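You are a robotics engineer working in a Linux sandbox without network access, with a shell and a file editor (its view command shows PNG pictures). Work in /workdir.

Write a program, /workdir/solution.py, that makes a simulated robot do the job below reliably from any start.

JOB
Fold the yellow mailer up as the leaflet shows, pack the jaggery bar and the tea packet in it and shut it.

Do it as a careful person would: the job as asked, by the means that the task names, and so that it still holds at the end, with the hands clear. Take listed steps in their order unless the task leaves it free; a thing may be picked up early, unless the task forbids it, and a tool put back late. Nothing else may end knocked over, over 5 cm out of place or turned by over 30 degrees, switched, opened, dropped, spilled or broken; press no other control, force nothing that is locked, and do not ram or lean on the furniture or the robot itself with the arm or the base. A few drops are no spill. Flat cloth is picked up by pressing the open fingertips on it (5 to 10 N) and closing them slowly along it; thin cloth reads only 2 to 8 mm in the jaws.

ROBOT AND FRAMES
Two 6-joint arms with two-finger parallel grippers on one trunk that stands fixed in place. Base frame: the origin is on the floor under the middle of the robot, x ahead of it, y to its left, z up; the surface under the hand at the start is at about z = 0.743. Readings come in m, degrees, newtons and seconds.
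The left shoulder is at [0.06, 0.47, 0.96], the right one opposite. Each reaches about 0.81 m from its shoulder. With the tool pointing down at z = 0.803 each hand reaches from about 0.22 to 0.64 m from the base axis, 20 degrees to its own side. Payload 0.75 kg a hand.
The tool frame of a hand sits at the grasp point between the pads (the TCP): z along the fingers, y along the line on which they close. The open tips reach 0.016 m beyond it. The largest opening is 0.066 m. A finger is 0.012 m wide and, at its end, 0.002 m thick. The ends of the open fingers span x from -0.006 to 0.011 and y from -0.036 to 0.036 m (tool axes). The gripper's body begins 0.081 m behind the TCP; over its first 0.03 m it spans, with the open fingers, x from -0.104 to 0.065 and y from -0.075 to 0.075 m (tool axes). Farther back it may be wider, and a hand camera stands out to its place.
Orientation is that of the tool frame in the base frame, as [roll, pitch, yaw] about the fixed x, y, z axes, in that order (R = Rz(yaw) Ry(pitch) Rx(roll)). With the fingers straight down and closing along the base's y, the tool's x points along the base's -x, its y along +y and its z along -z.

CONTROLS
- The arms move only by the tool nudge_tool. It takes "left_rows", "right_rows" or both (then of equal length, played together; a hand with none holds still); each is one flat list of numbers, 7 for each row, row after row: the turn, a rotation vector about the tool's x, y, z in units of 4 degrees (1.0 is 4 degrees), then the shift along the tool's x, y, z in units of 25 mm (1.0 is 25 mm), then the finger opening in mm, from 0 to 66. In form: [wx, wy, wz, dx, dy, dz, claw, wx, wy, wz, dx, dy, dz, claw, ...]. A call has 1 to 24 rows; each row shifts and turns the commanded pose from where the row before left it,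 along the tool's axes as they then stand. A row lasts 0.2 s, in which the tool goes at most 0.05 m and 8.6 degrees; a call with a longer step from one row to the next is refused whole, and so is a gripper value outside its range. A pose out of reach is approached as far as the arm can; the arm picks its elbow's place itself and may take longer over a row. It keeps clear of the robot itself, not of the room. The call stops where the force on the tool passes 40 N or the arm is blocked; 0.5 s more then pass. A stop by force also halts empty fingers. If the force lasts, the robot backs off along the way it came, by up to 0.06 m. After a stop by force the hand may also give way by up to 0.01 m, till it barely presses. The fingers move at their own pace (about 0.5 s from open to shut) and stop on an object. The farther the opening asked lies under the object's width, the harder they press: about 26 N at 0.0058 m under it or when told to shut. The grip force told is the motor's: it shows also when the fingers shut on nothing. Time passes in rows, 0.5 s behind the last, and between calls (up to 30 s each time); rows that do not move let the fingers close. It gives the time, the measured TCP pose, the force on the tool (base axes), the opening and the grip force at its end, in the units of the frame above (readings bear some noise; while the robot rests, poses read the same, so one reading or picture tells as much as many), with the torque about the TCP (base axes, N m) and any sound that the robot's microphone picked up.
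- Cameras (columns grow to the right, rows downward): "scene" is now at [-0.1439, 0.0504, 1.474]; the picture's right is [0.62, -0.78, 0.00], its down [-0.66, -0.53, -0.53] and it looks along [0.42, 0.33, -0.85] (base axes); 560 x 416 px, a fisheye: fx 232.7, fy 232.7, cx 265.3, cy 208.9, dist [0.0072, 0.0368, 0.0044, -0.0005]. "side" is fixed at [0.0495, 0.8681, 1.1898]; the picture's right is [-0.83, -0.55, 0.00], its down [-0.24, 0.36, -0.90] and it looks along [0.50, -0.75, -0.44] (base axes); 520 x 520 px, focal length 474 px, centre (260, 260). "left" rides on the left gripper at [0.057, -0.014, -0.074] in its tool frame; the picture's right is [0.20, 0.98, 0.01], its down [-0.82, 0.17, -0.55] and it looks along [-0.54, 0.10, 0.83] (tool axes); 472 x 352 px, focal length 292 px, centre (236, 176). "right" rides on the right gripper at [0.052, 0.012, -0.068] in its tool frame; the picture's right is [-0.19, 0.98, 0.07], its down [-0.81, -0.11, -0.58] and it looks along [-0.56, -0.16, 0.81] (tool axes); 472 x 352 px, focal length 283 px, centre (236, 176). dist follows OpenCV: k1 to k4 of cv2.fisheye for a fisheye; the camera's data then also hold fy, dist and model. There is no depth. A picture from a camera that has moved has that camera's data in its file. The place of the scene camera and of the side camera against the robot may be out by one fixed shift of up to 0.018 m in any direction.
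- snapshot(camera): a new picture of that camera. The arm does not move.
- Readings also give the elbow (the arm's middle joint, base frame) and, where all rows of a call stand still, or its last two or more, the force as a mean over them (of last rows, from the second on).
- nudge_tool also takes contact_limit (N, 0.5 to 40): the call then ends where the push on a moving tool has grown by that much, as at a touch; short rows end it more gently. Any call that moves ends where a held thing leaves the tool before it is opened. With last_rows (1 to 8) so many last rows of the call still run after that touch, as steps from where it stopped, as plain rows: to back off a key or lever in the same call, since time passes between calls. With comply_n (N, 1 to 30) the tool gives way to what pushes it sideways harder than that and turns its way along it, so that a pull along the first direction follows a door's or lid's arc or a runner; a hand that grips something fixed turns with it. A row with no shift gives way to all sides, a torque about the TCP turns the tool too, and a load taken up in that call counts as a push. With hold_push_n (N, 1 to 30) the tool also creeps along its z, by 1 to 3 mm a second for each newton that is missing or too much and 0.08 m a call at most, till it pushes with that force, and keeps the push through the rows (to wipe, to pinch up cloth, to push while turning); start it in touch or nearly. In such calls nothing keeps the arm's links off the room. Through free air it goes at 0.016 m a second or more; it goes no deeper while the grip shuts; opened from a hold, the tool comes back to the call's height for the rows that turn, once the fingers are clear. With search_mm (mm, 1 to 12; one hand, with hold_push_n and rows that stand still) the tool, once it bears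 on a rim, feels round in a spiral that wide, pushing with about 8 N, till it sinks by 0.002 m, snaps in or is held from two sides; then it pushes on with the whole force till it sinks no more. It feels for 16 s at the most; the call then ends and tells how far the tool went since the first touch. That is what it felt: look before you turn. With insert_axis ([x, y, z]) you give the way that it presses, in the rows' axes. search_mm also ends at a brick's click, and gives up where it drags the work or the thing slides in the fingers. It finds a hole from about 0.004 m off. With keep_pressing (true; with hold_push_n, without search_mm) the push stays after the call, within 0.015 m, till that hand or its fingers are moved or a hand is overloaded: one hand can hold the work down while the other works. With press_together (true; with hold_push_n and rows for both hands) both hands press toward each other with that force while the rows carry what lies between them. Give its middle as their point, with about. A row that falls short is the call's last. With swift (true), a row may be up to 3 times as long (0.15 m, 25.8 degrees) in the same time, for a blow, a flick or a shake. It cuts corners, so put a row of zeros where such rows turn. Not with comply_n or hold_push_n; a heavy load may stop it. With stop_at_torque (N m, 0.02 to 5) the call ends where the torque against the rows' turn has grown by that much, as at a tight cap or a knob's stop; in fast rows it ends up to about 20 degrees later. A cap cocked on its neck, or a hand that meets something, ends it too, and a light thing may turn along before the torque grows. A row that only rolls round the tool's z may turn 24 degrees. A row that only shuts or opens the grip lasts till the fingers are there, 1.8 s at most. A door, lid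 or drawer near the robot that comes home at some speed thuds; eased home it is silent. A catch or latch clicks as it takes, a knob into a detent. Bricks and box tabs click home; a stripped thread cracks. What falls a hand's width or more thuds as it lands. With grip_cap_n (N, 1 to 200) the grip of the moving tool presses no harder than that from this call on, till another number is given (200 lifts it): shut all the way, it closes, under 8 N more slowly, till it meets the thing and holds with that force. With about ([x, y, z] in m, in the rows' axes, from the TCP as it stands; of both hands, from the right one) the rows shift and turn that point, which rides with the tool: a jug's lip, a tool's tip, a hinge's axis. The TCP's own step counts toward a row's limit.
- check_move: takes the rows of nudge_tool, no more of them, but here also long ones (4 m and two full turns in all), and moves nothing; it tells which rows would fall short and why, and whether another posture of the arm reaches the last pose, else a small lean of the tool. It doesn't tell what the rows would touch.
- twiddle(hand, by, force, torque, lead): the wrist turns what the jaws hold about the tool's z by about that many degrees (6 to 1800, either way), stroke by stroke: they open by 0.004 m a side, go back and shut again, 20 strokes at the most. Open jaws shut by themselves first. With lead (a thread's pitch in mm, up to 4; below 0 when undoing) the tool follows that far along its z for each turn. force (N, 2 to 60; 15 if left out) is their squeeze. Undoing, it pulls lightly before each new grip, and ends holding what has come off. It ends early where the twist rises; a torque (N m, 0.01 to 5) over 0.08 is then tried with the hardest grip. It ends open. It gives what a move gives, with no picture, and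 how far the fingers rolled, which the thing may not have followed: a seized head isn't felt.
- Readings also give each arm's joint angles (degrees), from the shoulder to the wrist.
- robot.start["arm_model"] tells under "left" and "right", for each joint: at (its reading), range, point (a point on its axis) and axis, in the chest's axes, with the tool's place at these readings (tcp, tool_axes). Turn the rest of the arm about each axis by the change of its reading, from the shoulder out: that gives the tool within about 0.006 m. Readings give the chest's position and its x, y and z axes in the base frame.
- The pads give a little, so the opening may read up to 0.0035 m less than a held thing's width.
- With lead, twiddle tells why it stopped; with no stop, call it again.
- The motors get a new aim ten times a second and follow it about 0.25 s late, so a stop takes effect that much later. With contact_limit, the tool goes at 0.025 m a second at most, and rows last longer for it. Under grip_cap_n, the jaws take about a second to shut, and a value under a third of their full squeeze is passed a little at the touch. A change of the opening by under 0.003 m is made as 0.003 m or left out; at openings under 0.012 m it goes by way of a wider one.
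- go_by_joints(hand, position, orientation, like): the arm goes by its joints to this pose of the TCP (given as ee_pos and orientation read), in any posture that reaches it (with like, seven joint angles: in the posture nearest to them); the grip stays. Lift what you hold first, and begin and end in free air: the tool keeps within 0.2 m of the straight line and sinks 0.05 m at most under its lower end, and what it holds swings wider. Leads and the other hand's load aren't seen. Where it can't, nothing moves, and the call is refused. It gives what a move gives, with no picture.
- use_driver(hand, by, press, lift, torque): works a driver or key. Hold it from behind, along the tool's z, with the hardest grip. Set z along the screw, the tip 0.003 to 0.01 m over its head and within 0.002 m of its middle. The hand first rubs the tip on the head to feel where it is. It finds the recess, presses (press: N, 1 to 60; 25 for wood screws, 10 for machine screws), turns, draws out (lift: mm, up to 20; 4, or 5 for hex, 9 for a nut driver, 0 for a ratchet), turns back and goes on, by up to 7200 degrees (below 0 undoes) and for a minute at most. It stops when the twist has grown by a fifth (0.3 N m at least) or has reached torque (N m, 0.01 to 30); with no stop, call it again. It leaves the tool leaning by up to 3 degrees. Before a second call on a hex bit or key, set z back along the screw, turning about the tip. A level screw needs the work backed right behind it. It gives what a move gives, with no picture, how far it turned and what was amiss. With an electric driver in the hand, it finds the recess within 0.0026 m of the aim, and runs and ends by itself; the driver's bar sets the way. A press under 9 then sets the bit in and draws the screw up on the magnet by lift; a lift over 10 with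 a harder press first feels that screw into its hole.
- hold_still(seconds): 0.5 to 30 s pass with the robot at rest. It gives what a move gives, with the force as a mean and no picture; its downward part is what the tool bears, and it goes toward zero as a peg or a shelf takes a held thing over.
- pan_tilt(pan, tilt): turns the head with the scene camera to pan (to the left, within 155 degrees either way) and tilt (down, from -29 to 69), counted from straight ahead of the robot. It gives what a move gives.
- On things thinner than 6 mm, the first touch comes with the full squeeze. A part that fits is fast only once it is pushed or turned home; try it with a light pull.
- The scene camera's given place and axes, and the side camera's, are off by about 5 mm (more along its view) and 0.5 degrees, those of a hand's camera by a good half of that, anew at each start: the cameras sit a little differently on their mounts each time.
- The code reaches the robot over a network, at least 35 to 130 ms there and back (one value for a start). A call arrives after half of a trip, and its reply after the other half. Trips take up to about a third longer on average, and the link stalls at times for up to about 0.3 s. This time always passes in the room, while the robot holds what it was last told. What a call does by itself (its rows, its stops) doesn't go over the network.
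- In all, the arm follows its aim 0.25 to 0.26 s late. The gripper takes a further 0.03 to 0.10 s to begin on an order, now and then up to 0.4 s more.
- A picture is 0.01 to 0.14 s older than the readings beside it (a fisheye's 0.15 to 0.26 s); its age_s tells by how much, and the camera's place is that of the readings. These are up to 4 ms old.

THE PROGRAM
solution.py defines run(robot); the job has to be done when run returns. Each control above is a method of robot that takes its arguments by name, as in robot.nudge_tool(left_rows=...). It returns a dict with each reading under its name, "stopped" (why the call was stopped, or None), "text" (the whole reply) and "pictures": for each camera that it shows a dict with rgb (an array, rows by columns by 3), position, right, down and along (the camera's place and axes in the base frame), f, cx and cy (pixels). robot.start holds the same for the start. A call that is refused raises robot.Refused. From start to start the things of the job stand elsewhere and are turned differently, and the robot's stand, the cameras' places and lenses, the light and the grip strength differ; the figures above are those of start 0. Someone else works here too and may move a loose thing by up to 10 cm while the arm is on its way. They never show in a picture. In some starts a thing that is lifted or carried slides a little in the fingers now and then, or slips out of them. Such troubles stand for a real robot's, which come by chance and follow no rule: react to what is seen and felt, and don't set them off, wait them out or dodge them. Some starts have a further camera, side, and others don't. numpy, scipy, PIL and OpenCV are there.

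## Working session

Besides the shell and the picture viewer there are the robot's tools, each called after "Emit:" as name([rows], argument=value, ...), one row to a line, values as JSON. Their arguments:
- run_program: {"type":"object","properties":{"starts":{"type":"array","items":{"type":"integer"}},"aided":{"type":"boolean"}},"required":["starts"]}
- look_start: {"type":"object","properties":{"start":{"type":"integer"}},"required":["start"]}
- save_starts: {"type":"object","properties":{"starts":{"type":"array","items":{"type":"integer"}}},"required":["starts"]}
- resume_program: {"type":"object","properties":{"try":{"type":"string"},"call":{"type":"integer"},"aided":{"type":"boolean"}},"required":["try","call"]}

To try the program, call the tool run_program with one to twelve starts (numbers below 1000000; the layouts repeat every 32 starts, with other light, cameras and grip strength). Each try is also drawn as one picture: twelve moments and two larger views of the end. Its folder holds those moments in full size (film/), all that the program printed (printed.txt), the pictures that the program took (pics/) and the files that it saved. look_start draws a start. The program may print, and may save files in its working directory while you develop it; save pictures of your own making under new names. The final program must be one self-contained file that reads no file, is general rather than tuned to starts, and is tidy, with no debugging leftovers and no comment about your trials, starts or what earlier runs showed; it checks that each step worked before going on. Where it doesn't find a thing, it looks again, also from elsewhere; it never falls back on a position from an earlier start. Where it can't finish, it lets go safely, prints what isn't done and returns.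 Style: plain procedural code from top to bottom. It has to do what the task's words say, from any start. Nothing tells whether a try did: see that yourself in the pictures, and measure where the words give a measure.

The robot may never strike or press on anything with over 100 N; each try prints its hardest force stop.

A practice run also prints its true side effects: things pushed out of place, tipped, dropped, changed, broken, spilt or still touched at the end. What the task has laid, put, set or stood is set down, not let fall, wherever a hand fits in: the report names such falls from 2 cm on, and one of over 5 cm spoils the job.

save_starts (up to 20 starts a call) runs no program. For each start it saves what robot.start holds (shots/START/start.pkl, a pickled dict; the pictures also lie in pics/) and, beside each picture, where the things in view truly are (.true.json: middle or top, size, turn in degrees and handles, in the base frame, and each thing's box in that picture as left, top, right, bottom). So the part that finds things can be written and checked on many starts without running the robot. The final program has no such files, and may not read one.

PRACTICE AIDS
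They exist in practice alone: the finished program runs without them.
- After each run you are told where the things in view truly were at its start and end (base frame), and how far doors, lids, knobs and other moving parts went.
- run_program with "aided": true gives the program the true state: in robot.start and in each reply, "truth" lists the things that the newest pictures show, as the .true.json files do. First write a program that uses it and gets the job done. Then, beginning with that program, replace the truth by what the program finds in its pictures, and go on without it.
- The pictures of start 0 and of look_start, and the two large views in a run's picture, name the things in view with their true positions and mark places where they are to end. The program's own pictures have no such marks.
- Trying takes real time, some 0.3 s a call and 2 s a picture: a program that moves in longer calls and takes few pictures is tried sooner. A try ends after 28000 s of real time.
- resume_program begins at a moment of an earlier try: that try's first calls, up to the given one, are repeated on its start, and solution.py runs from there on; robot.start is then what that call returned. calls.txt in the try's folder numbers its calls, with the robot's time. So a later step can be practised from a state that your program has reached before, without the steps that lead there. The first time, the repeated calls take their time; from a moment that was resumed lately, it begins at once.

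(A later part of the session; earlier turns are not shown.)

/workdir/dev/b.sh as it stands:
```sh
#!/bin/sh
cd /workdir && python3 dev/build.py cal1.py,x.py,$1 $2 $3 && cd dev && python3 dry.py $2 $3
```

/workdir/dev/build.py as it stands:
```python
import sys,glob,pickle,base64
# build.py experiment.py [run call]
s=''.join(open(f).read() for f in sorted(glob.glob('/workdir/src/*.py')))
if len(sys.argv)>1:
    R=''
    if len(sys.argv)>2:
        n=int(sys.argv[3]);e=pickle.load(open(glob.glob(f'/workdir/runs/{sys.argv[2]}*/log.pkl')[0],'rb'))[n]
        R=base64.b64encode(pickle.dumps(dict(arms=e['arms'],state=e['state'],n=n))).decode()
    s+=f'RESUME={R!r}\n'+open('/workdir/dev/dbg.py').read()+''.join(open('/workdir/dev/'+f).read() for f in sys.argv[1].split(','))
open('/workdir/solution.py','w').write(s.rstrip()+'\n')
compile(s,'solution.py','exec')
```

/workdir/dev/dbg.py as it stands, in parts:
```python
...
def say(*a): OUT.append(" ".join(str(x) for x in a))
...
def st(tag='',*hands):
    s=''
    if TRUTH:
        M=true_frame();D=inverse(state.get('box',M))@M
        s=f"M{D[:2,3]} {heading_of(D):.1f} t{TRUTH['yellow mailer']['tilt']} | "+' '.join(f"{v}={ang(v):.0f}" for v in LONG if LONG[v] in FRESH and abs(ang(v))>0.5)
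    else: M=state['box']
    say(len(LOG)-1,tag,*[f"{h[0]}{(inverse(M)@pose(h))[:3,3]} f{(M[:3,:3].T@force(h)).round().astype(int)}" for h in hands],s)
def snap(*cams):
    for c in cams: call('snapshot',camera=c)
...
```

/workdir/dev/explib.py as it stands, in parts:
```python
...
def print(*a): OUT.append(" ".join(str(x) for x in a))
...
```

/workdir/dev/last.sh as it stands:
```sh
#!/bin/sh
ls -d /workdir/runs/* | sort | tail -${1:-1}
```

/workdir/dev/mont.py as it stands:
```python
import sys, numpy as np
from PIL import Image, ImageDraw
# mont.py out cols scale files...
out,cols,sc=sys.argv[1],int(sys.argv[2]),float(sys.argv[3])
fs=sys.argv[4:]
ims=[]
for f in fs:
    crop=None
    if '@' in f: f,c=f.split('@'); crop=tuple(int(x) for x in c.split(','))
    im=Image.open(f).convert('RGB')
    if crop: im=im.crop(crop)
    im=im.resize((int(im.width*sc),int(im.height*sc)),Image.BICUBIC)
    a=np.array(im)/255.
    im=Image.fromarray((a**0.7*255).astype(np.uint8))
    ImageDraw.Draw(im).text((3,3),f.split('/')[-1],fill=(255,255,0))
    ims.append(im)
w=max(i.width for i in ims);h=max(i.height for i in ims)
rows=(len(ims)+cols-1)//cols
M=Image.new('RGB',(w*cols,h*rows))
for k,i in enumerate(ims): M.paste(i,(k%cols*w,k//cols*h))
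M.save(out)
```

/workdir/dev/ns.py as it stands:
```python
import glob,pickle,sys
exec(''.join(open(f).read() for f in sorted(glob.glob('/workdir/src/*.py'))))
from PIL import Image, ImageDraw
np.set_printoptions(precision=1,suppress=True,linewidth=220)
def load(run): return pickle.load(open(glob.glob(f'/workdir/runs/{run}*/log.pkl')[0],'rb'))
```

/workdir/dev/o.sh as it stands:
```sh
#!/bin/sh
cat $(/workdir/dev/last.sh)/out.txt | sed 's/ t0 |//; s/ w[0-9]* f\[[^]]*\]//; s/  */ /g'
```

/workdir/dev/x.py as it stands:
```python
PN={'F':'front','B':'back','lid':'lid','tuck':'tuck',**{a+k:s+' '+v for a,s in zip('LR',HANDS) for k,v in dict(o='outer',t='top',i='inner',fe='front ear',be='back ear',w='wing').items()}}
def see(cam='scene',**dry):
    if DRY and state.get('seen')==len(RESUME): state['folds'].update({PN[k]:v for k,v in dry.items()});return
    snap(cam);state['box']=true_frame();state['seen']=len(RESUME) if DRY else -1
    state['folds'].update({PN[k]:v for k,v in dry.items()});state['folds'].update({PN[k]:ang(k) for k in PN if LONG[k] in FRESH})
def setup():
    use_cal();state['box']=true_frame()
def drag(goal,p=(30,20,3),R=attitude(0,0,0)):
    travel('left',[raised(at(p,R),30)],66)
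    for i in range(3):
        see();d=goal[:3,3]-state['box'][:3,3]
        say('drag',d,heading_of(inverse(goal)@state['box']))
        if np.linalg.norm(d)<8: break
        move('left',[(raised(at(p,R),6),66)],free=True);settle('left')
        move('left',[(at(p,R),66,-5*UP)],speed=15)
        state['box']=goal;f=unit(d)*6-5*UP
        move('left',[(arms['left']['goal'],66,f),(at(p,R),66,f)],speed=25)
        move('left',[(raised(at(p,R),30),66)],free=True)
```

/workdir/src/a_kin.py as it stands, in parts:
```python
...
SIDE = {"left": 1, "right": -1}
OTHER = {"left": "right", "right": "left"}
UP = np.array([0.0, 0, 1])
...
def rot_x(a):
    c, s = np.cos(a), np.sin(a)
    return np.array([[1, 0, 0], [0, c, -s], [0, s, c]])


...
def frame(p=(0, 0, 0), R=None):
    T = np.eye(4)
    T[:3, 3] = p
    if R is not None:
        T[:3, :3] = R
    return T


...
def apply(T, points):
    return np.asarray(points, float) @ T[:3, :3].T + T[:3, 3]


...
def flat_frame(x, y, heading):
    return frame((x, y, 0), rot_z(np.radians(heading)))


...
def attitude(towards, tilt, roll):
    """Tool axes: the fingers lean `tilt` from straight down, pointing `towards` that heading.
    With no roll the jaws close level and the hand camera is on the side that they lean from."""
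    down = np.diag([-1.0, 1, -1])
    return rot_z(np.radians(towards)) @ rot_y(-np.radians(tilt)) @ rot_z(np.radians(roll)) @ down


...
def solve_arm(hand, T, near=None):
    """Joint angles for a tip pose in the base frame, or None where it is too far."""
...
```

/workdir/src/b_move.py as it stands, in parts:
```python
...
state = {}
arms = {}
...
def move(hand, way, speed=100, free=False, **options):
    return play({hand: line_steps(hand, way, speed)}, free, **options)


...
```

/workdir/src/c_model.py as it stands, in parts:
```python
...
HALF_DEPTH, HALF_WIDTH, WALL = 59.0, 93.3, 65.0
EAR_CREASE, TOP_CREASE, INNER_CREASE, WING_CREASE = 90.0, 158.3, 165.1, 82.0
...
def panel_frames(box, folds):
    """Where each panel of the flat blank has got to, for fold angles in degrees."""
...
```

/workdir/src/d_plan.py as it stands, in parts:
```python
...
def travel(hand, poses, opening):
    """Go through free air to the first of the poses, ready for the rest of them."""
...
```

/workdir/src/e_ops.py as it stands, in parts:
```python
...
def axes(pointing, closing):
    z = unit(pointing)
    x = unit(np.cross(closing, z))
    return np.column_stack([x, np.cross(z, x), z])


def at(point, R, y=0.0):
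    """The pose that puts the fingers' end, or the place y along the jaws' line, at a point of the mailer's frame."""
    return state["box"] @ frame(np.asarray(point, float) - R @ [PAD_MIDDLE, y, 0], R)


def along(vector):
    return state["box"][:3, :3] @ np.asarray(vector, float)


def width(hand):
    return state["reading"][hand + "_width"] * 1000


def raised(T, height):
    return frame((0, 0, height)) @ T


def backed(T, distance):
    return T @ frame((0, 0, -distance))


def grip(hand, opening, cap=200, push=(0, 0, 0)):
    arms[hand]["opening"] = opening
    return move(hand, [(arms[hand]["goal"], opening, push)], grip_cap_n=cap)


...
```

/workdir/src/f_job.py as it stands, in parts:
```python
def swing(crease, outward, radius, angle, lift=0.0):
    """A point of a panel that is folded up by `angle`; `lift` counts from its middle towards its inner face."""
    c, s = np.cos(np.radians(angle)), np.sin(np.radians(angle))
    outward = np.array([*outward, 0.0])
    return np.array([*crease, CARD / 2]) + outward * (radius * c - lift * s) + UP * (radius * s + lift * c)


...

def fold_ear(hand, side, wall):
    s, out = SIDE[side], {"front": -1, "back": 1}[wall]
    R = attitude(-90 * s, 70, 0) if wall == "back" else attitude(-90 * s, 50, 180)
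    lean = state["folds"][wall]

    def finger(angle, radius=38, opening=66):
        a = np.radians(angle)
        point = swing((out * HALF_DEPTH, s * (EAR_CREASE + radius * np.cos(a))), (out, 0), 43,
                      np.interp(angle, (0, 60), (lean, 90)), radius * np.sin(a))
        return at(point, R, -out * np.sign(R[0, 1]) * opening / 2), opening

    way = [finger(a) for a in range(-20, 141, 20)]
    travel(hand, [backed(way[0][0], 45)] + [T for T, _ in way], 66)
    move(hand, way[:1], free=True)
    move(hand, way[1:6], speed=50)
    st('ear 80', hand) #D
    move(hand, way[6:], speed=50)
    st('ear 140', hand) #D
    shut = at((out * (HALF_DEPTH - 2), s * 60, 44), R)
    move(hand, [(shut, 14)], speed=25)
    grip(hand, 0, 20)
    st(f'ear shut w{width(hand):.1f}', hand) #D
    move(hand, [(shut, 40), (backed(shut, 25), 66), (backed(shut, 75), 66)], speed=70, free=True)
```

```bash
cd /workdir
python3 - <<'EOF'
p='src/f_job.py';s=open(p).read()
s=s[:s.index('def fold_ear')]+'''def fold_ear(hand, side, wall):
    s, out = SIDE[side], {"front": -1, "back": 1}[wall]
    lean = state["folds"][wall]

    def finger(angle, radius, height, opening=66):
        a = np.radians(angle)
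        R = attitude(-90 * s, np.interp(height, (16, 42), (54, 70)), 0) if out > 0 else attitude(-90 * s, 50, 180)
        point = swing((out * HALF_DEPTH, s * (EAR_CREASE + radius * np.cos(a))), (out, 0), height,
                      lean if height < 20 else 90, radius * np.sin(a))
        return at(point, R, -out * np.sign(R[0, 1]) * opening / 2), opening

    if wall == "back":
        way = [finger(a, 46, 14) for a in (-20, 0, 20, 40, 60, 80, 100, 70)]
        way += [finger(35, 46, 19), finger(35, 40, 42), finger(60, 38, 42), finger(80, 36, 42)]
    else:
        way = [finger(a, 38, 42) for a in range(-20, 81, 20)]
    way += [finger(100, 35, 42, 58), finger(120, 36, 42, 48), finger(140, 38, 42, 36)]
    shut = finger(170, 30, 42, 10)[0]
    travel(hand, [backed(way[0][0], 45)] + [T for T, _ in way], 66)
    move(hand, way[:1], free=True)
    move(hand, way[1:7], speed=50)
    st('ear 100', hand) #D
    move(hand, way[7:], speed=50)
    st('ear 140', hand) #D
    move(hand, [(shut, 14)], speed=25)
    grip(hand, 0, 20)
    st(f'ear shut w{width(hand):.1f}', hand) #D
    move(hand, [(shut, 40), (backed(shut, 25), 66), (backed(shut, 75), 66)], speed=70, free=True)


def roll_side(hand, side):
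    s = SIDE[side]

    def finger(outer, over, tilt, opening, push=0, reach=46):
        folds = {side + " outer": outer, side + " top": over / 2, side + " inner": over / 2}
        inner = panel_frames(np.eye(4), folds)[side + " inner"]
        c, n = np.cos(np.radians(tilt)), s * np.sin(np.radians(tilt))
        T = at(apply(inner, (0, s * (INNER_CREASE + reach), 0)), axes((0, -n, -c), (0, -c, n)), s * opening / 2)
        return T, opening, along(push * inner[:3, 2])

    way = [finger(*row) for row in (
        (10, 0, 55, 0, 1), (25, 0, 60, 0, 2), (40, 0, 60, 0, 2), (55, 5, 55, 0, 2), (70, 10, 45, 0, 2),
        (85, 15, 35, 0, 3), (90, 30, 28, 15, 4), (90, 50, 18, 35, 5), (90, 70, 8, 55, 5), (90, 90, 0, 66, 5),
        (90, 105, 0, 66, 5), (90, 120, 0, 60, 5), (90, 135, 0, 48, 5), (90, 150, 0, 36, 4), (90, 165, 0, 24, 2),
        (90, 180, 0, 12))]
    travel(hand, [raised(finger(0, 0, 50, 0, reach=80)[0], 20)] + [T for T, _, _ in way], 0)
    holder = OTHER[hand]
    held = arms[holder]["goal"]
    move(holder, [(raised(held, 28), 0)])
    move(hand, [(raised(finger(0, 0, 50, 0, reach=reach)[0], 4), 0) for reach in (72, 50)], speed=50, free=True)
    st('under', hand) #D
    move(holder, [(held, 0)], speed=50)
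    st('lowered', hand, holder) #D
    for a, b in ((0, 3), (3, 6), (6, 8), (8, 10), (10, 12), (12, 14), (14, 16)):
        move(hand, way[a:b], speed=50)
        snap('right'); st(f'roll {b} w{width(hand):.0f}', hand) #D
    grip(hand, 0)
    st(f'pinched w{width(hand):.1f}', hand) #D
    move(hand, [(way[-1][0], 40), (raised(way[-1][0], 70), 40)], free=True)
'''
open(p,'w').write(s)
EOF
cat > dev/e3.py <<'EOF'
def main():
    see()
    fold_ear('left','left','back');see(Lbe=95);st('be')
    if state['folds']['left back ear']<70: return
    roll_side('left','left');see();st('rolled');snap('right','side')
EOF
dev/b.sh e3.py 037 146
```

```text
fold_ear:691 l fm:Lback ear 3
fold_ear:692 l fm:Lback ear -1; dummy:Lwing 1; rail:Lwing 6
fold_ear:694 l dummy:Lwing 1; fp:back -1; fp:lid -1; fp:Lback ear -0; fp:Lwing -1; rail:Lwing 5
fold_ear:696 l fp:back -1; fp:lid -1; fp:Lback ear -1; fp:Lwing -1; rail:Lwing 5; dummy:Lwing 2
fold_ear:697/grip:531 l fp:back -1; fp:lid -1; fp:Lback ear -1; fp:Lwing -1; rail:Lwing 5; dummy:Lwing 2
fold_ear:699 l rail:Lwing 5; dummy:Lwing 2
run:773 main:816 roll_side:717 travel:493 Trouble("a pose is out of the left arm's reach")
dry time 20
```

```bash
cd /workdir/dev; cat > /tmp/t.py <<'EOF'
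from ns import *
np.set_printoptions(precision=0,suppress=True)
for box in((400,170,0),(400,170,-20),(400,170,20)):
  for t,p in ((50,(0,240,5)),(60,(0,180,80)),(45,(0,125,115)),(35,(0,90,120)),(18,(0,60,105)),(0,(0,75,70)),(0,(0,90,22))):
    c,n=np.cos(np.radians(t)),np.sin(np.radians(t))
    print(box,t,np.degrees(solve_arm('left',frame((0,0,741))@flat_frame(*box)@frame(p,axes((0,-n,-c),(0,-c,n))))))
EOF
python3 - < /tmp/t.py
```

```text
(400, 170, 0) 50 [-17.  38. 117.  57.  60. 117.]
(400, 170, 0) 60 [-11.  30. 121.  65.  69. 121.]
(400, 170, 0) 45 [  4.  16. 122.  58.  56. 143.]
(400, 170, 0) 35 [ 14.  13. 119.  47.  49. 162.]
(400, 170, 0) 18 [  27.   16.  111.   22.   47. -167.]
(400, 170, 0) 0 [  33.   23.  105.   -0.   52. -147.]
(400, 170, 0) 0 [  32.   28.  109.   -0.   43. -148.]
(400, 170, -20) 50 [-10.  52.  83.  43.  79. 129.]
(400, 170, -20) 60 [ -5.  44.  90.  52.  86. 131.]
(400, 170, -20) 45 [  5.  29.  98.  46.  73. 143.]
(400, 170, -20) 35 [ 13.  24. 100.  39.  66. 154.]
(400, 170, -20) 18 [ 25.  23. 100.  21.  57. 174.]
(400, 170, -20) 0 [  32.   27.   99.   -0.   54. -168.]
(400, 170, -20) 0 [  30.   32.  101.   -0.   47. -170.]
(400, 170, 20) 50 [-22.  32. 147.  87.  50.  92.]
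(400, 170, 20) 60 [-12.  20. 148.  91.  59. 104.]
(400, 170, 20) 45 [  9.   4. 142.  79.  39. 142.]
(400, 170, 20) 35 [ 20.   4. 133.  56.  32. 174.]
(400, 170, 20) 18 [  31.   11.  119.   18.   38. -142.]
(400, 170, 20) 0 [  36.   20.  110.   -0.   50. -124.]
(400, 170, 20) 0 [  35.   25.  114.   -0.   41. -125.]
```

```bash
cd /workdir; python3 - <<'EOF'
p='src/f_job.py';s=open(p).read()
a=s.index("        c, n = np.cos(np.radians(tilt)), s * np.sin");b=s.index("        return T, opening, along(push * inner")
s=s[:a]+'''        R = rot_x(-s * np.radians(tilt)) @ attitude(0, np.interp(outer, (0, 60), (0, 20)), 0)
        T = at(apply(inner, (0, s * (INNER_CREASE + reach), 0)), R, -s * opening / 2)
'''+s[b:]
open(p,'w').write(s)
EOF
dev/b.sh e3.py 037 146 | tail -n +7
```

```text
roll_side:720 r fp:front -1; fp:Rfront ear -1; fm:front -1; fm:Rfront ear -1
roll_side:723 r fp:front -1; fp:Rfront ear -1; fm:front -1; fm:Rfront ear -1
roll_side:728/grip:531 l fp:Lfront ear -1; fm:Lfront ear -1
dry time 44
```

Emit:
resume_program(try="037_start1", call=146, aided=true)

```text
start 1: the program ran to its end; ended at 317 s after 33 calls; force stops 0; side effects: tea mailer front is still touched; picture: runs/038_start1/film.png
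truly, at the start (base frame, m): yellow mailer middle [0.332, -0.007, 0.744], turned -81.0 degrees; jaggery bar middle [0.347, -0.326, 0.756], turned -119.0 degrees; yellow mailer inside top [0.336, -0.007, 0.745], turned -81.0 degrees; tea packet middle [0.431, -0.342, 0.757], turned 80.0 degrees; yellow mailer back wall middle [0.423, 0.007, 0.744], turned to -0.0 degrees (shut 90.0, open 0.0); parcel tray middle [0.389, -0.334, 0.749], turned -100.0 degrees; yellow mailer left outer wall middle [0.313, 0.117, 0.744], turned to -0.0 degrees (shut 90.0, open 0.0); yellow mailer left back ear middle [0.404, 0.121, 0.744], turned to 0.0 degrees (shut 90.0, open 0.0); yellow mailer right inner wall middle [0.362, -0.202, 0.744], turned to 0.0 degrees (shut 90.0, open 0.0); yellow mailer front wall middle [0.242, -0.021, 0.744], turned to 0.0 degrees (shut 90.0, open 0.0); yellow mailer left wall top middle [0.308, 0.153, 0.744], turned to 0.0 degrees (shut 90.0, open 0.0); yellow mailer right wall top middle [0.357, -0.167, 0.744], turned to 0.0 degrees (shut 90.0, open 0.0); yellow mailer left front ear middle [0.226, 0.094, 0.744], turned to -0.0 degrees (shut 90.0, open 0.0); yellow mailer lid middle [0.512, 0.02, 0.744], turned to -0.0 degrees (shut 90.0, open 0.0); yellow mailer right back ear middle [0.439, -0.109, 0.744], turned to 0.0 degrees (shut 90.0, open 0.0); yellow mailer right outer wall middle [0.351, -0.132, 0.744], turned to -0.0 degrees (shut 90.0, open 0.0)
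truly, at the end (base frame, m): yellow mailer middle [0.402, 0.169, 0.744], turned -90.0 degrees; jaggery bar middle [0.347, -0.326, 0.756], turned -119.0 degrees; yellow mailer inside top [0.406, 0.169, 0.746], turned -90.0 degrees; tea packet middle [0.431, -0.342, 0.757], turned 80.0 degrees; yellow mailer left inner wall middle [0.402, 0.276, 0.816], turned to 65.3 degrees (shut 90.0, open 0.0); yellow mailer front wall middle [0.342, 0.169, 0.776], turned to 87.0 degrees (shut 90.0, open 0.0); yellow mailer right front ear middle [0.336, 0.054, 0.775], turned to -12.1 degrees (shut 90.0, open 0.0); yellow mailer left wall top middle [0.402, 0.304, 0.798], turned to 36.8 degrees (shut 90.0, open 0.0); yellow mailer left front ear middle [0.368, 0.26, 0.777], turned to 88.5 degrees (shut 90.0, open 0.0); yellow mailer left lid wing middle [0.476, 0.275, 0.867], turned to 10.6 degrees (shut 90.0, open 0.0); yellow mailer left outer wall middle [0.402, 0.283, 0.77], turned to 50.6 degrees (shut 90.0, open 0.0); yellow mailer right outer wall middle [0.403, 0.043, 0.744], turned to 0.4 degrees (shut 90.0, open 0.0); yellow mailer lid middle [0.48, 0.169, 0.865], turned to -0.2 degrees (shut 90.0, open 0.0); yellow mailer right wall top middle [0.403, 0.008, 0.744], turned to 0.1 degrees (shut 90.0, open 0.0); yellow mailer back wall middle [0.466, 0.169, 0.776], turned to 81.4 degrees (shut 90.0, open 0.0); yellow mailer right back ear middle [0.467, 0.053, 0.774], turned to -1.4 degrees (shut 90.0, open 0.0)
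truly, parts that move: yellow mailer back wall turns from 90 (shut) to 0 (open) degrees: -0 at the start, -0 to 118 on the way, 81.4 at the end; yellow mailer left outer wall turns from 90 (shut) to 0 (open) degrees: -0 at the start, -6.4 to 90.4 on the way, 50.6 at the end; yellow mailer left back ear turns from 90 (shut) to 0 (open) degrees: 0 at the start, -0.7 to 172 on the way, 86.4 at the end; yellow mailer right inner wall turns from 90 (shut) to 0 (open) degrees: 0 at the start, 0 to 0.2 on the way, 0.2 at the end; yellow mailer front wall turns from 90 (shut) to 0 (open) degrees: 0 at the start, 0 to 88.9 on the way, 87 at the end; yellow mailer left wall top turns from 90 (shut) to 0 (open) degrees: 0 at the start, 0 to 74.5 on the way, 36.8 at the end; yellow mailer right wall top turns from 90 (shut) to 0 (open) degrees: 0 at the start, -0.2 to 0.1 on the way, 0.1 at the end; yellow mailer left front ear turns from 90 (shut) to 0 (open) degrees: -0 at the start, -0 to 172 on the way, 88.5 at the end
```

```bash
cd /workdir; dev/o.sh
```

```text
151 ear 100 l[48.7 81.1 26.6] f[-3 1 3] M[ 1. -0.6] -0.6 t1 | F=87 B=80 Lo=-2 Lt=1 Li=1 Ro=1 Lfe=88 Lbe=104 Rfe=-12 Lw=11
152 ear 140 l[48.9 63.8 45.3] f[-4 2 3] M[ 2. -2.] -1.9 t1 | F=87 B=83 Lo=-1 Lt=1 Li=1 Lfe=88 Lbe=131 Rfe=-11 Lw=11
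154 ear shut w6.0 l[56.3 61.1 46.4] f[-1 1 1] M[ 1.4 -1.6] -1.3 t1 | F=87 B=91 Lo=-1 Lt=1 Lfe=88 Lbe=172 Rfe=-12 Rbe=-1 Lw=11
156 be M[0. 0.] -0.0 t1 | F=87 B=80 Lo=-1 Lt=1 Li=1 Lfe=88 Lbe=89 Rfe=-12 Rbe=-1 Lw=11
159 under l[ 7.6 224.5 4.4] f[ 4 5 -3] M[-2. -4.] -0.0 t10 | F=78 B=78 Lt=1 Li=1 Lfe=88 Lbe=89 Rfe=-12 Rbe=-1
160 lowered l[ 7.6 223.9 4.7] f[ 5 5 -3] r[-60.1 -46.1 33.2] f[-4 -8 4] M[ 1. -3.8] 0.6 F=88 B=78 Lo=4 Lt=2 Li=2 Lfe=88 Lbe=89 Rfe=-12 Rbe=-1
162 roll 3 w0 l[ 2.6 184.9 79.5] f[ 3 2 -4] M[ 1.8 -3. ] 0.8 F=88 B=78 Lo=34 Lt=10 Li=9 Lfe=88 Lbe=89 Rfe=-12 Rbe=-1 Lw=11
164 roll 6 w0 l[ -2.4 91.6 121.4] f[ 0 2 -3] M[ 2.6 -3.4] 0.5 F=87 B=78 Lo=87 Lt=7 Li=6 Lfe=89 Lbe=89 Rfe=-12 Lw=11
166 roll 8 w35 l[-3.6 73.5 96.1] f[-3 3 3] M[ 2.8 -3.6] 0.3 F=87 B=78 Lo=90 Lt=38 Li=14 Lfe=90 Lbe=92 Rfe=-12 Lw=11
168 roll 10 w66 l[-2.7 79.3 71.2] f[-4 2 3] M[ 2.8 -3.6] 0.3 F=87 B=79 Lo=86 Lt=74 Li=21 Lfe=89 Lbe=90 Rfe=-12 Lw=11
170 roll 12 w60 l[-2.7 85.2 46.1] f[ 0 -3 4] M[ 2.8 -3.6] 0.3 F=87 B=79 Lo=88 Lt=64 Li=67 Lfe=89 Lbe=89 Rfe=-12 Lw=11
172 roll 14 w37 l[-0.8 83.9 30.8] f[ 1 -4 5] M[ 1.8 -2.4] 0.3 F=87 B=79 Lo=89 Lt=59 Li=95 Lfe=89 Lbe=89 Rfe=-12 Rbe=-1 Lw=11
174 roll 16 w17 l[-0. 86.7 25.2] f[-2 -3 8] M[ 2.6 -2.4] 0.1 F=87 B=80 Lo=90 Lt=58 Li=112 Lfe=90 Lbe=90 Rfe=-12 Rbe=-1 Lw=11
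175 pinched w8.4 l[ 0.4 90.1 24. ] f[ 0 0 11] M[ 2.8 -2.8] 0.2 F=87 B=81 Lo=90 Lt=59 Li=121 Lfe=90 Lbe=90 Rfe=-12 Rbe=-1 Lw=11
177 rolled M[0. 0.] -0.0 F=87 B=81 Lo=51 Lt=37 Li=65 Lfe=88 Rfe=-12 Rbe=-1 Lw=11
```

```bash
cd /workdir
cat > dev/e3.py <<'EOF'
def main():
    T=arms['left']['goal']
    for p in (10,20):
        move('left',[(T,0,-p*UP)]);st(f'press {p} w{width("left"):.1f}','left')
    grip('left',0,10,-20*UP);st(f'cap10 w{width("left"):.1f}','left')
    for d in (4,8):
        move('left',[(raised(T,-d),0,-20*UP)]);st(f'down {d} w{width("left"):.1f}','left')
    snap('right','left')
    move('left',[(raised(T,-5),0)])
    grip('left',16);st(f'open w{width("left"):.1f}','left')
    grip('left',25);st(f'open w{width("left"):.1f}','left')
    snap('right','left');say(LOG[-3]['text'])
EOF
dev/b.sh e3.py 038 175 | tail -1; python3 dev/mont.py /tmp/m.png 3 1 $(ls runs/038_start1/pics/*right.png | sed -n '2p;4p;5p;6p;7p;8p')
```

```text
dry time 7
```

Emit:
resume_program(try="038_start1", call=175, aided=true)

```text
start 1: the program ran to its end; ended at 323 s after 12 calls; force stops 0; side effects: tea mailer front is still touched; tea mailer left inner is still touched; picture: runs/039_start1/film.png
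truly, at the start (base frame, m): yellow mailer middle [0.332, -0.007, 0.744], turned -81.0 degrees; jaggery bar middle [0.347, -0.326, 0.756], turned -119.0 degrees; yellow mailer inside top [0.336, -0.007, 0.745], turned -81.0 degrees; tea packet middle [0.431, -0.342, 0.757], turned 80.0 degrees; yellow mailer back wall middle [0.423, 0.007, 0.744], turned to -0.0 degrees (shut 90.0, open 0.0); parcel tray middle [0.389, -0.334, 0.749], turned -100.0 degrees; yellow mailer left outer wall middle [0.313, 0.117, 0.744], turned to -0.0 degrees (shut 90.0, open 0.0); yellow mailer left back ear middle [0.404, 0.121, 0.744], turned to 0.0 degrees (shut 90.0, open 0.0); yellow mailer right inner wall middle [0.362, -0.202, 0.744], turned to 0.0 degrees (shut 90.0, open 0.0); yellow mailer front wall middle [0.242, -0.021, 0.744], turned to 0.0 degrees (shut 90.0, open 0.0); yellow mailer left wall top middle [0.308, 0.153, 0.744], turned to 0.0 degrees (shut 90.0, open 0.0); yellow mailer right wall top middle [0.357, -0.167, 0.744], turned to 0.0 degrees (shut 90.0, open 0.0); yellow mailer left front ear middle [0.226, 0.094, 0.744], turned to -0.0 degrees (shut 90.0, open 0.0); yellow mailer lid middle [0.512, 0.02, 0.744], turned to -0.0 degrees (shut 90.0, open 0.0); yellow mailer right back ear middle [0.439, -0.109, 0.744], turned to 0.0 degrees (shut 90.0, open 0.0); yellow mailer right outer wall middle [0.351, -0.132, 0.744], turned to -0.0 degrees (shut 90.0, open 0.0)
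truly, at the end (base frame, m): yellow mailer middle [0.4, 0.172, 0.746], turned -90.0 degrees; jaggery bar middle [0.347, -0.326, 0.756], turned -119.0 degrees; yellow mailer inside top [0.404, 0.172, 0.747], turned -90.0 degrees; tea packet middle [0.431, -0.342, 0.757], turned 80.0 degrees; yellow mailer left outer wall middle [0.4, 0.265, 0.78], turned to 89.6 degrees (shut 90.0, open 0.0); yellow mailer left inner wall middle [0.4, 0.253, 0.784], turned to 111.5 degrees (shut 90.0, open 0.0); yellow mailer left front ear middle [0.366, 0.261, 0.78], turned to 89.5 degrees (shut 90.0, open 0.0); yellow mailer left wall top middle [0.4, 0.261, 0.814], turned to 58.5 degrees (shut 90.0, open 0.0); yellow mailer front wall middle [0.34, 0.171, 0.778], turned to 87.0 degrees (shut 90.0, open 0.0); yellow mailer right front ear middle [0.335, 0.055, 0.774], turned to -12.1 degrees (shut 90.0, open 0.0); yellow mailer right outer wall middle [0.401, 0.046, 0.744], turned to 1.2 degrees (shut 90.0, open 0.0); yellow mailer back wall middle [0.464, 0.171, 0.778], turned to 82.1 degrees (shut 90.0, open 0.0); yellow mailer left lid wing middle [0.472, 0.275, 0.87], turned to 10.6 degrees (shut 90.0, open 0.0); yellow mailer right wall top middle [0.401, 0.01, 0.744], turned to 0.1 degrees (shut 90.0, open 0.0); yellow mailer right back ear middle [0.465, 0.055, 0.774], turned to -1.4 degrees (shut 90.0, open 0.0); yellow mailer lid middle [0.476, 0.17, 0.867], turned to -0.2 degrees (shut 90.0, open 0.0)
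truly, parts that move: yellow mailer back wall turns from 90 (shut) to 0 (open) degrees: -0 at the start, -0 to 90.7 on the way, 82.1 at the end; yellow mailer left outer wall turns from 90 (shut) to 0 (open) degrees: -0 at the start, -1.8 to 90.4 on the way, 89.6 at the end; yellow mailer left back ear turns from 90 (shut) to 0 (open) degrees: 0 at the start, 0 to 172 on the way, 89.5 at the end; yellow mailer right inner wall turns from 90 (shut) to 0 (open) degrees: 0 at the start, 0 to 0.2 on the way, 0.2 at the end; yellow mailer front wall turns from 90 (shut) to 0 (open) degrees: 0 at the start, 0 to 87.6 on the way, 87 at the end; yellow mailer left wall top turns from 90 (shut) to 0 (open) degrees: 0 at the start, 0 to 62.2 on the way, 58.5 at the end; yellow mailer right wall top turns from 90 (shut) to 0 (open) degrees: 0 at the start, 0 to 0.1 on the way, 0.1 at the end; yellow mailer left front ear turns from 90 (shut) to 0 (open) degrees: -0 at the start, -0 to 90.1 on the way, 89.5 at the end
```

```bash
cd /workdir; dev/o.sh | head -12
```

```text
176 press 10 w8.4 l[ 0.6 90.2 23.7] f[ 5 -4 14] M[ 2.8 -2.8] 0.2 F=87 B=81 Lo=90 Li=121 Lfe=90 Lbe=90 Rfe=-12 Rbe=-1 Lw=11
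177 press 20 w8.4 l[ 0.1 89.8 23.2] f[ 7 -7 18] M[ 2.6 -2.6] 0.1 F=87 B=82 Lo=90 Li=120 Lfe=90 Lbe=90 Rfe=-12 Rbe=-1 Lw=11
178 cap10 w8.4 l[ 0. 89.8 23.1] f[ 7 -7 17] M[ 2.6 -2.6] 0.1 F=87 B=82 Lo=90 Li=119 Lfe=90 Lbe=90 Rfe=-12 Rbe=-1 Lw=11
179 down 4 w9.0 l[-2. 90.4 12. ] f[ 6 -6 10] M[ 0. -0.8] 0.6 F=87 B=82 Lo=90 Li=118 Lfe=90 Lbe=90 Rfe=-12 Rbe=-1 Lw=11
180 down 8 w9.3 l[-2.6 90.2 8. ] f[ 3 -9 12] M[-0.2 -0.6] 0.9 F=87 B=82 Lo=90 Li=118 Lfe=90 Lbe=90 Rfe=-12 Rbe=-1 Lw=11
184 open w15.9 l[ 2.4 86.9 16.2] f[-1 0 -2] M[-0. 0.6] 0.5 t1 | F=87 B=82 Lo=90 Lt=59 Li=114 Ro=1 Lfe=90 Lbe=90 Rfe=-12 Rbe=-1 Lw=11
185 open w25.2 l[ 2.6 87.8 16.7] f[ 1 -3 -3] M[-0. 0.6] 0.5 t1 | F=87 B=82 Lo=90 Lt=58 Li=112 Ro=1 Lfe=90 Lbe=90 Rfe=-12 Rbe=-1 Lw=11
time: 322.4
left_ee_pos: [0.3954, 0.259, 0.7751]
left_orientation: [-178.2, 19.5, -178.9]
left_ft_force: [1.2, -2.5, -3.1]
left_torque: [-0.12, -0.01, 0.0]
```

View /tmp/m.png

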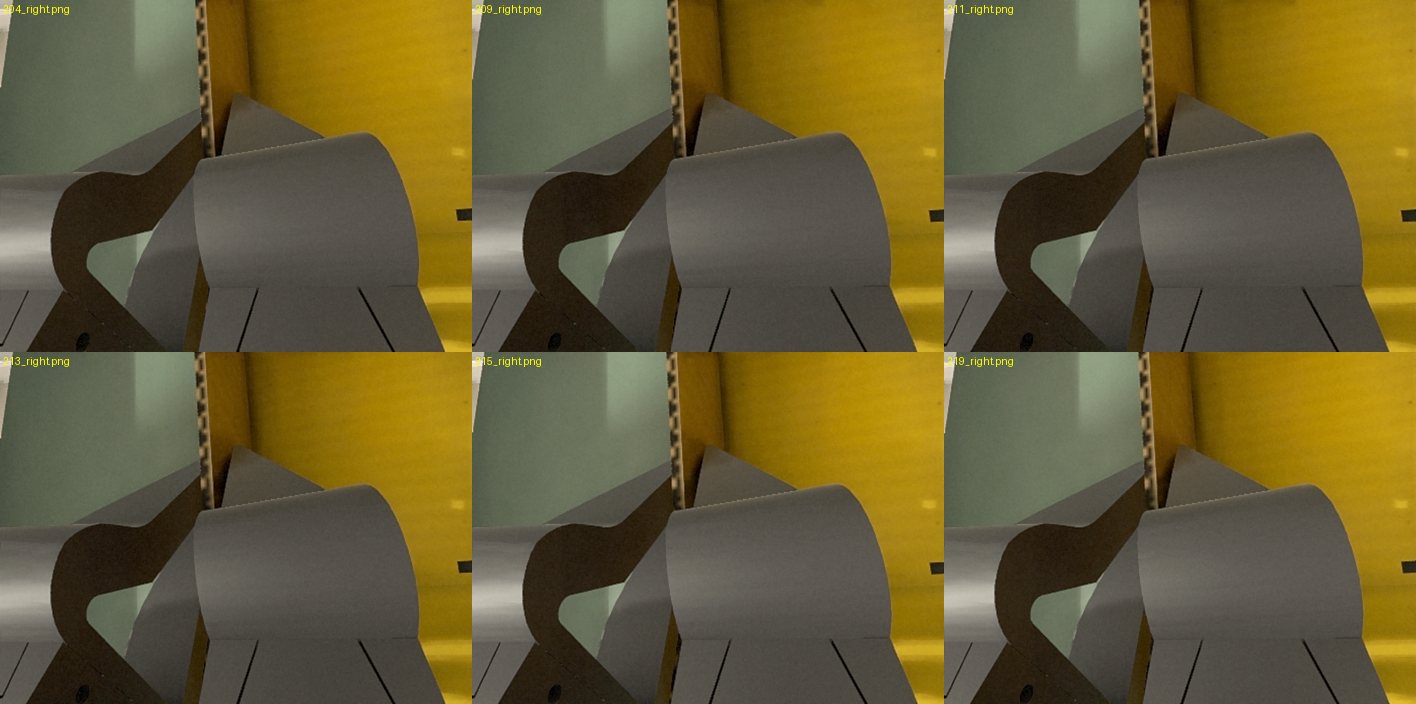

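```bash
cd /workdir; cat > dev/e3.py <<'EOF'
def main():
    side=hand='left';s=1
    def finger(outer, top, inner, tilt, opening, push=0, reach=46, pull=0):
        folds = {side + " outer": outer, side + " top": top, side + " inner": inner}
        inner = panel_frames(np.eye(4), folds)[side + " inner"]
        R = rot_x(-s * np.radians(tilt)) @ attitude(0, 20, 0)
        T = at(apply(inner, (0, s * (INNER_CREASE + reach), 0)), R, -s * opening / 2)
        return T, opening, along(push * inner[:3, 2]+pull*s*inner[:3,1])
    see()
    for rows in ([(90,25,10,28,15,5,38),(90,45,15,18,30,7,30),(90,70,20,5,45,8,24)],[(90,85,25,0,40,10,22)],[(90,90,35,0,34,10,23,2)],[(90,90,50,0,32,8,28,4)],[(90,90,62,0,28,6,33,4)],[(90,90,72,0,24,4,37,4)],[(90,90,80,0,18,2,41,4)],[(90,90,86,0,13,0,45,4)]):
        move(hand,[finger(*r) for r in rows],speed=40);snap('scene');st(f'{rows[-1][1:3]} w{width(hand):.0f}',hand)
    grip(hand,0,15,-5*UP);snap('scene');st(f'w{width(hand):.1f}',hand)
    T=arms[hand]['goal']
    move(hand, [(T, 40), (raised(T, 70), 40)], free=True);see();st('end');snap('side')
EOF
dev/b.sh e3.py 038 163 | tail -1
```

```text
dry time 11
```

Emit:
resume_program(try="038_start1", call=163, aided=true)

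```text
start 1: the program ran to its end; ended at 320 s after 22 calls; force stops 0; side effects: tea mailer front is still touched; picture: runs/040_start1/film.png
truly, at the start (base frame, m): yellow mailer middle [0.332, -0.007, 0.744], turned -81.0 degrees; jaggery bar middle [0.347, -0.326, 0.756], turned -119.0 degrees; yellow mailer inside top [0.336, -0.007, 0.745], turned -81.0 degrees; tea packet middle [0.431, -0.342, 0.757], turned 80.0 degrees; yellow mailer back wall middle [0.423, 0.007, 0.744], turned to -0.0 degrees (shut 90.0, open 0.0); parcel tray middle [0.389, -0.334, 0.749], turned -100.0 degrees; yellow mailer left outer wall middle [0.313, 0.117, 0.744], turned to -0.0 degrees (shut 90.0, open 0.0); yellow mailer left back ear middle [0.404, 0.121, 0.744], turned to 0.0 degrees (shut 90.0, open 0.0); yellow mailer right inner wall middle [0.362, -0.202, 0.744], turned to 0.0 degrees (shut 90.0, open 0.0); yellow mailer front wall middle [0.242, -0.021, 0.744], turned to 0.0 degrees (shut 90.0, open 0.0); yellow mailer left wall top middle [0.308, 0.153, 0.744], turned to 0.0 degrees (shut 90.0, open 0.0); yellow mailer right wall top middle [0.357, -0.167, 0.744], turned to 0.0 degrees (shut 90.0, open 0.0); yellow mailer left front ear middle [0.226, 0.094, 0.744], turned to -0.0 degrees (shut 90.0, open 0.0); yellow mailer lid middle [0.512, 0.02, 0.744], turned to -0.0 degrees (shut 90.0, open 0.0); yellow mailer right back ear middle [0.439, -0.109, 0.744], turned to 0.0 degrees (shut 90.0, open 0.0); yellow mailer right outer wall middle [0.351, -0.132, 0.744], turned to -0.0 degrees (shut 90.0, open 0.0)
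truly, at the end (base frame, m): yellow mailer middle [0.401, 0.169, 0.744], turned -90.0 degrees; jaggery bar middle [0.347, -0.326, 0.756], turned -119.0 degrees; yellow mailer inside top [0.405, 0.169, 0.745], turned -90.0 degrees; tea packet middle [0.431, -0.342, 0.757], turned 80.0 degrees; yellow mailer left inner wall middle [0.401, 0.275, 0.815], turned to 66.7 degrees (shut 90.0, open 0.0); yellow mailer front wall middle [0.341, 0.169, 0.776], turned to 87.5 degrees (shut 90.0, open 0.0); yellow mailer right front ear middle [0.336, 0.054, 0.775], turned to -12.1 degrees (shut 90.0, open 0.0); yellow mailer left wall top middle [0.401, 0.304, 0.798], turned to 36.1 degrees (shut 90.0, open 0.0); yellow mailer left lid wing middle [0.474, 0.275, 0.866], turned to 10.6 degrees (shut 90.0, open 0.0); yellow mailer left front ear middle [0.367, 0.26, 0.776], turned to 88.5 degrees (shut 90.0, open 0.0); yellow mailer left outer wall middle [0.401, 0.283, 0.769], turned to 50.9 degrees (shut 90.0, open 0.0); yellow mailer right outer wall middle [0.402, 0.043, 0.744], turned to 0.4 degrees (shut 90.0, open 0.0); yellow mailer lid middle [0.479, 0.17, 0.865], turned to -0.1 degrees (shut 90.0, open 0.0); yellow mailer right wall top middle [0.402, 0.008, 0.744], turned to 0.1 degrees (shut 90.0, open 0.0); yellow mailer back wall middle [0.465, 0.17, 0.776], turned to 81.5 degrees (shut 90.0, open 0.0); yellow mailer right back ear middle [0.466, 0.053, 0.775], turned to -1.4 degrees (shut 90.0, open 0.0)
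truly, parts that move: yellow mailer back wall turns from 90 (shut) to 0 (open) degrees: -0 at the start, -0 to 90.7 on the way, 81.5 at the end; yellow mailer left outer wall turns from 90 (shut) to 0 (open) degrees: -0 at the start, -1.8 to 90.4 on the way, 50.9 at the end; yellow mailer left back ear turns from 90 (shut) to 0 (open) degrees: 0 at the start, 0 to 172 on the way, 88.2 at the end; yellow mailer right inner wall turns from 90 (shut) to 0 (open) degrees: 0 at the start, 0 to 0.2 on the way, 0.2 at the end; yellow mailer front wall turns from 90 (shut) to 0 (open) degrees: 0 at the start, 0 to 87.6 on the way, 87.5 at the end; yellow mailer left wall top turns from 90 (shut) to 0 (open) degrees: 0 at the start, 0 to 36.1 on the way, 36.1 at the end; yellow mailer right wall top turns from 90 (shut) to 0 (open) degrees: 0 at the start, 0 to 0.1 on the way, 0.1 at the end; yellow mailer left front ear turns from 90 (shut) to 0 (open) degrees: -0 at the start, -0 to 89.9 on the way, 88.5 at the end
```

```bash
cd /workdir; dev/o.sh | sed 's/ Rfe.*//'
```

```text
166 (70, 20) w46 l[-3.7 85.5 65.3] f[-3 -1 4] M[ 0.2 -0.4] -0.3 F=87 B=78 Lo=85 Li=35 Lfe=89
168 (85, 25) w41 l[-3.1 91.5 53.2] f[-3 -1 1] M[-1.8 1.6] 0.4 F=87 B=79 Lo=88 Li=86 Lfe=89
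170 (90, 35) w34 l[-1.7 90.3 47.6] f[-2 0 4] M[-2.6 2. ] 0.7 F=87 B=79 Lo=89 Li=95 Lfe=89
172 (90, 50) w32 l[-0.3 87.3 40.9] f[ 2 -3 5] M[-2.6 2. ] 0.7 F=87 B=79 Lo=89 Li=99 Lfe=89
174 (90, 62) w28 l[-0. 85.8 34.5] f[ 1 -4 5] M[-2.6 2.4] 0.6 F=87 B=80 Lo=89 Li=103 Lfe=89
176 (90, 72) w25 l[ 1.7 85. 29.2] f[ 0 -4 5] M[-3. 2.8] 0.7 F=87 B=80 Lo=89 Li=107 Lfe=90
178 (90, 80) w19 l[ 2. 85.7 26.7] f[-2 0 9] M[-1.8 2. ] 0.6 F=87 B=80 Lo=90 Li=110 Lfe=90
180 (90, 86) w15 l[ 2.8 87. 24.2] f[-2 2 13] M[-1.8 1.4] -0.1 F=87 B=81 Lo=90 Li=114 Lfe=90
182 w8.4 l[ 3.1 90.2 22.2] f[ 0 4 12] M[-1.6 1.2] -0.0 F=88 B=81 Lo=90 Li=120 Lfe=90
184 end M[0. 0.] 0.0 F=88 B=82 Lo=51 Li=67 Lfe=88
```

```bash
cd /workdir
cat > dev/e3.py <<'EOF'
def main():
    see();T=arms['left']['goal']
    grip('right',24);st('released');move('right',[(backed(arms['right']['goal'],55),24)],free=True);see('side');st('away')
    R=attitude(90,68,0)
    P=lambda x,y=-74,p=0:(at((x,y,46),R),0,along((-p,0,0)))
    travel('right',[P(90,-130)[0],P(60)[0]],0)
    move('right',[P(90)],free=True)
    for x,p in((66,3),(61,6),(59,12)):
        move('right',[P(x,p=p)],speed=25);snap('side');st(f'push {p} w{width("left"):.1f}','right')
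    move('right',[P(80)]);snap('side');st('off')
    move('left',[(T,0,-15*UP)]);snap('side');st(f'press w{width("left"):.1f}','left')
    grip('left',13,push=-12*UP);snap('side');st(f'open w{width("left"):.1f}','left')
    grip('left',0,10,push=-12*UP);snap('side');st(f'shut w{width("left"):.1f}','left')
    grip('left',25);snap('side');st(f'open w{width("left"):.1f}','left')
EOF
dev/b.sh e3.py 038 175
```

```text
 r fp:Rback ear -1; fm:Rback ear -1; fp:Rwing -1; joint(403, 169, 0) 1; fp:back -1; fp:lid 3; fm:Rwing -1; fm:back -1; fm:lid 3
 l fp:Louter -1; fp:Ltop 0; fp:Lfront ear 2; fm:Louter -1; fm:Ltop -1; fm:Linner -1; fm:Lfront ear -1
grip:531 l fm:Ltop -1; fm:Linner -1; fm:Lfront ear -1; fp:Louter -1; fp:Ltop 0; fp:Lfront ear 2; fm:Louter -1
dry time 18
```

Emit:
resume_program(try="038_start1", call=175, aided=true)

```text
start 1: the program ran to its end; ended at 338 s after 23 calls; force stops 0; side effects: tea mailer left side is still touched; tea mailer left inner is still touched; tea mailer right back ear is still touched; picture: runs/041_start1/film.png
truly, at the start (base frame, m): yellow mailer middle [0.332, -0.007, 0.744], turned -81.0 degrees; jaggery bar middle [0.347, -0.326, 0.756], turned -119.0 degrees; yellow mailer inside top [0.336, -0.007, 0.745], turned -81.0 degrees; tea packet middle [0.431, -0.342, 0.757], turned 80.0 degrees; yellow mailer back wall middle [0.423, 0.007, 0.744], turned to -0.0 degrees (shut 90.0, open 0.0); parcel tray middle [0.389, -0.334, 0.749], turned -100.0 degrees; yellow mailer left outer wall middle [0.313, 0.117, 0.744], turned to -0.0 degrees (shut 90.0, open 0.0); yellow mailer left back ear middle [0.404, 0.121, 0.744], turned to 0.0 degrees (shut 90.0, open 0.0); yellow mailer right inner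 wall middle [0.362, -0.202, 0.744], turned to 0.0 degrees (shut 90.0, open 0.0); yellow mailer front wall middle [0.242, -0.021, 0.744], turned to 0.0 degrees (shut 90.0, open 0.0); yellow mailer left wall top middle [0.308, 0.153, 0.744], turned to 0.0 degrees (shut 90.0, open 0.0); yellow mailer right wall top middle [0.357, -0.167, 0.744], turned to 0.0 degrees (shut 90.0, open 0.0); yellow mailer left front ear middle [0.226, 0.094, 0.744], turned to -0.0 degrees (shut 90.0, open 0.0); yellow mailer lid middle [0.512, 0.02, 0.744], turned to -0.0 degrees (shut 90.0, open 0.0); yellow mailer right back ear middle [0.439, -0.109, 0.744], turned to 0.0 degrees (shut 90.0, open 0.0); yellow mailer right outer wall middle [0.351, -0.132, 0.744], turned to -0.0 degrees (shut 90.0, open 0.0)
truly, at the end (base frame, m): yellow mailer middle [0.411, 0.188, 0.744], turned -81.0 degrees; jaggery bar middle [0.347, -0.326, 0.756], turned -119.0 degrees; yellow mailer inside top [0.415, 0.188, 0.745], turned -81.0 degrees; tea packet middle [0.431, -0.342, 0.757], turned 80.0 degrees; yellow mailer left outer wall middle [0.397, 0.28, 0.777], turned to 89.7 degrees (shut 90.0, open 0.0); yellow mailer left inner wall middle [0.399, 0.268, 0.782], turned to 113.1 degrees (shut 90.0, open 0.0); yellow mailer right back ear middle [0.492, 0.082, 0.775], turned to -1.2 degrees (shut 90.0, open 0.0); yellow mailer left front ear middle [0.361, 0.271, 0.779], turned to 89.5 degrees (shut 90.0, open 0.0); yellow mailer left wall top middle [0.398, 0.277, 0.811], turned to 54.7 degrees (shut 90.0, open 0.0); yellow mailer left back ear middle [0.435, 0.282, 0.779], turned to 89.5 degrees (shut 90.0, open 0.0); yellow mailer right lid wing middle [0.504, 0.094, 0.865], turned to -0.7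 degrees (shut 90.0, open 0.0); yellow mailer right outer wall middle [0.43, 0.063, 0.744], turned to 0.0 degrees (shut 90.0, open 0.0); yellow mailer right wall top middle [0.435, 0.028, 0.744], turned to 0.1 degrees (shut 90.0, open 0.0); yellow mailer front wall middle [0.348, 0.178, 0.776], turned to 81.3 degrees (shut 90.0, open 0.0); yellow mailer right inner wall middle [0.44, -0.007, 0.744], turned to 0.2 degrees (shut 90.0, open 0.0); yellow mailer back wall middle [0.474, 0.197, 0.776], turned to 81.4 degrees (shut 90.0, open 0.0)
truly, parts that move: yellow mailer back wall turns from 90 (shut) to 0 (open) degrees: -0 at the start, -0 to 82 on the way, 81.4 at the end; yellow mailer left outer wall turns from 90 (shut) to 0 (open) degrees: -0 at the start, -0 to 90.4 on the way, 89.7 at the end; yellow mailer left back ear turns from 90 (shut) to 0 (open) degrees: 0 at the start, 0 to 89.5 on the way, 89.5 at the end; yellow mailer right inner wall turns from 90 (shut) to 0 (open) degrees: 0 at the start, 0 to 0.2 on the way, 0.2 at the end; yellow mailer front wall turns from 90 (shut) to 0 (open) degrees: 0 at the start, 0 to 86.8 on the way, 81.3 at the end; yellow mailer left wall top turns from 90 (shut) to 0 (open) degrees: 0 at the start, 0 to 60.9 on the way, 54.7 at the end; yellow mailer right wall top turns from 90 (shut) to 0 (open) degrees: 0 at the start, 0 to 0.1 on the way, 0.1 at the end; yellow mailer left front ear turns from 90 (shut) to 0 (open) degrees: -0 at the start, -0 to 90 on the way, 89.5 at the end
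```

```bash
cd /workdir; dev/o.sh
```

```text
177 released M[-0.2 -0. ] -0.2 F=87 B=81 Lo=90 Lt=59 Li=120 Lfe=90 Rfe=-12 Rbe=-1 Lw=11
179 away M[0. 0.] -0.0 F=87 B=82 Lo=90 Lt=60 Li=120 Lfe=90 Rfe=-12 Rbe=-1 Lw=11
 STOP 180 stopped in row 4 (right hand): the held thing left the tool; the commanded pose is now the measured 
184 push 3 w8.7 r[ 45.5 -72.7 37.4] f[ 5 4 -5] M[ 5.2 -0.6] 3.0 F=86 B=82 Lo=90 Lt=60 Li=119 Lfe=90 Rfe=-10 Rbe=-7 Lw=11 Rw=-1
186 push 6 w8.4 r[ 37. -67.2 35.1] f[ 4 6 -5] M[ 2.2 -1. ] 0.9 F=86 B=82 Lo=90 Lt=60 Li=119 Lfe=90 Rfe=-10 Rbe=-2 Lw=11 Rw=-1
188 push 12 w8.4 r[ 16.7 -58. 35.5] f[ 5 5 -4] M[ 1.4 -1. ] 0.6 F=86 B=82 Lo=90 Lt=60 Li=119 Lfe=90 Rfe=-10 Rbe=-2 Lw=11 Rw=-1
190 off M[ 9.8 -0.1] 5.6 F=86 B=82 lid=-1 Lo=90 Lt=61 Li=119 Lfe=90 Rbe=-13 Lw=11 Rw=-1
192 press w9.0 l[-0.9 89.7 22.9] f[ 1 -7 19] M[9.8 0.5] 5.4 F=86 B=82 lid=-1 Lo=90 Lt=61 Li=119 Lfe=90 Rbe=-14 Lw=11 Rw=-1
194 open w13.5 l[-4.2 88.4 8. ] f[ 0 -1 2] M[ 9.9 14.5] 9.2 F=82 B=82 Lo=90 Lt=59 Li=118 Lfe=90 Rfe=-10 Rw=-1
196 shut w10.5 l[-4. 89.6 7.7] f[ 1 -1 2] M[ 9.9 13.5] 9.2 F=82 B=82 Lo=90 Lt=60 Li=119 Lfe=90 Rfe=-10 Rbe=-1 Rw=-1
198 open w24.6 l[-3.1 83.4 8.3] f[ 0 1 -1] M[ 8.3 19. ] 8.9 F=81 B=81 Lo=90 Lt=55 Li=113 Lfe=90 Rfe=-10 Rbe=-1 Rw=-1
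```

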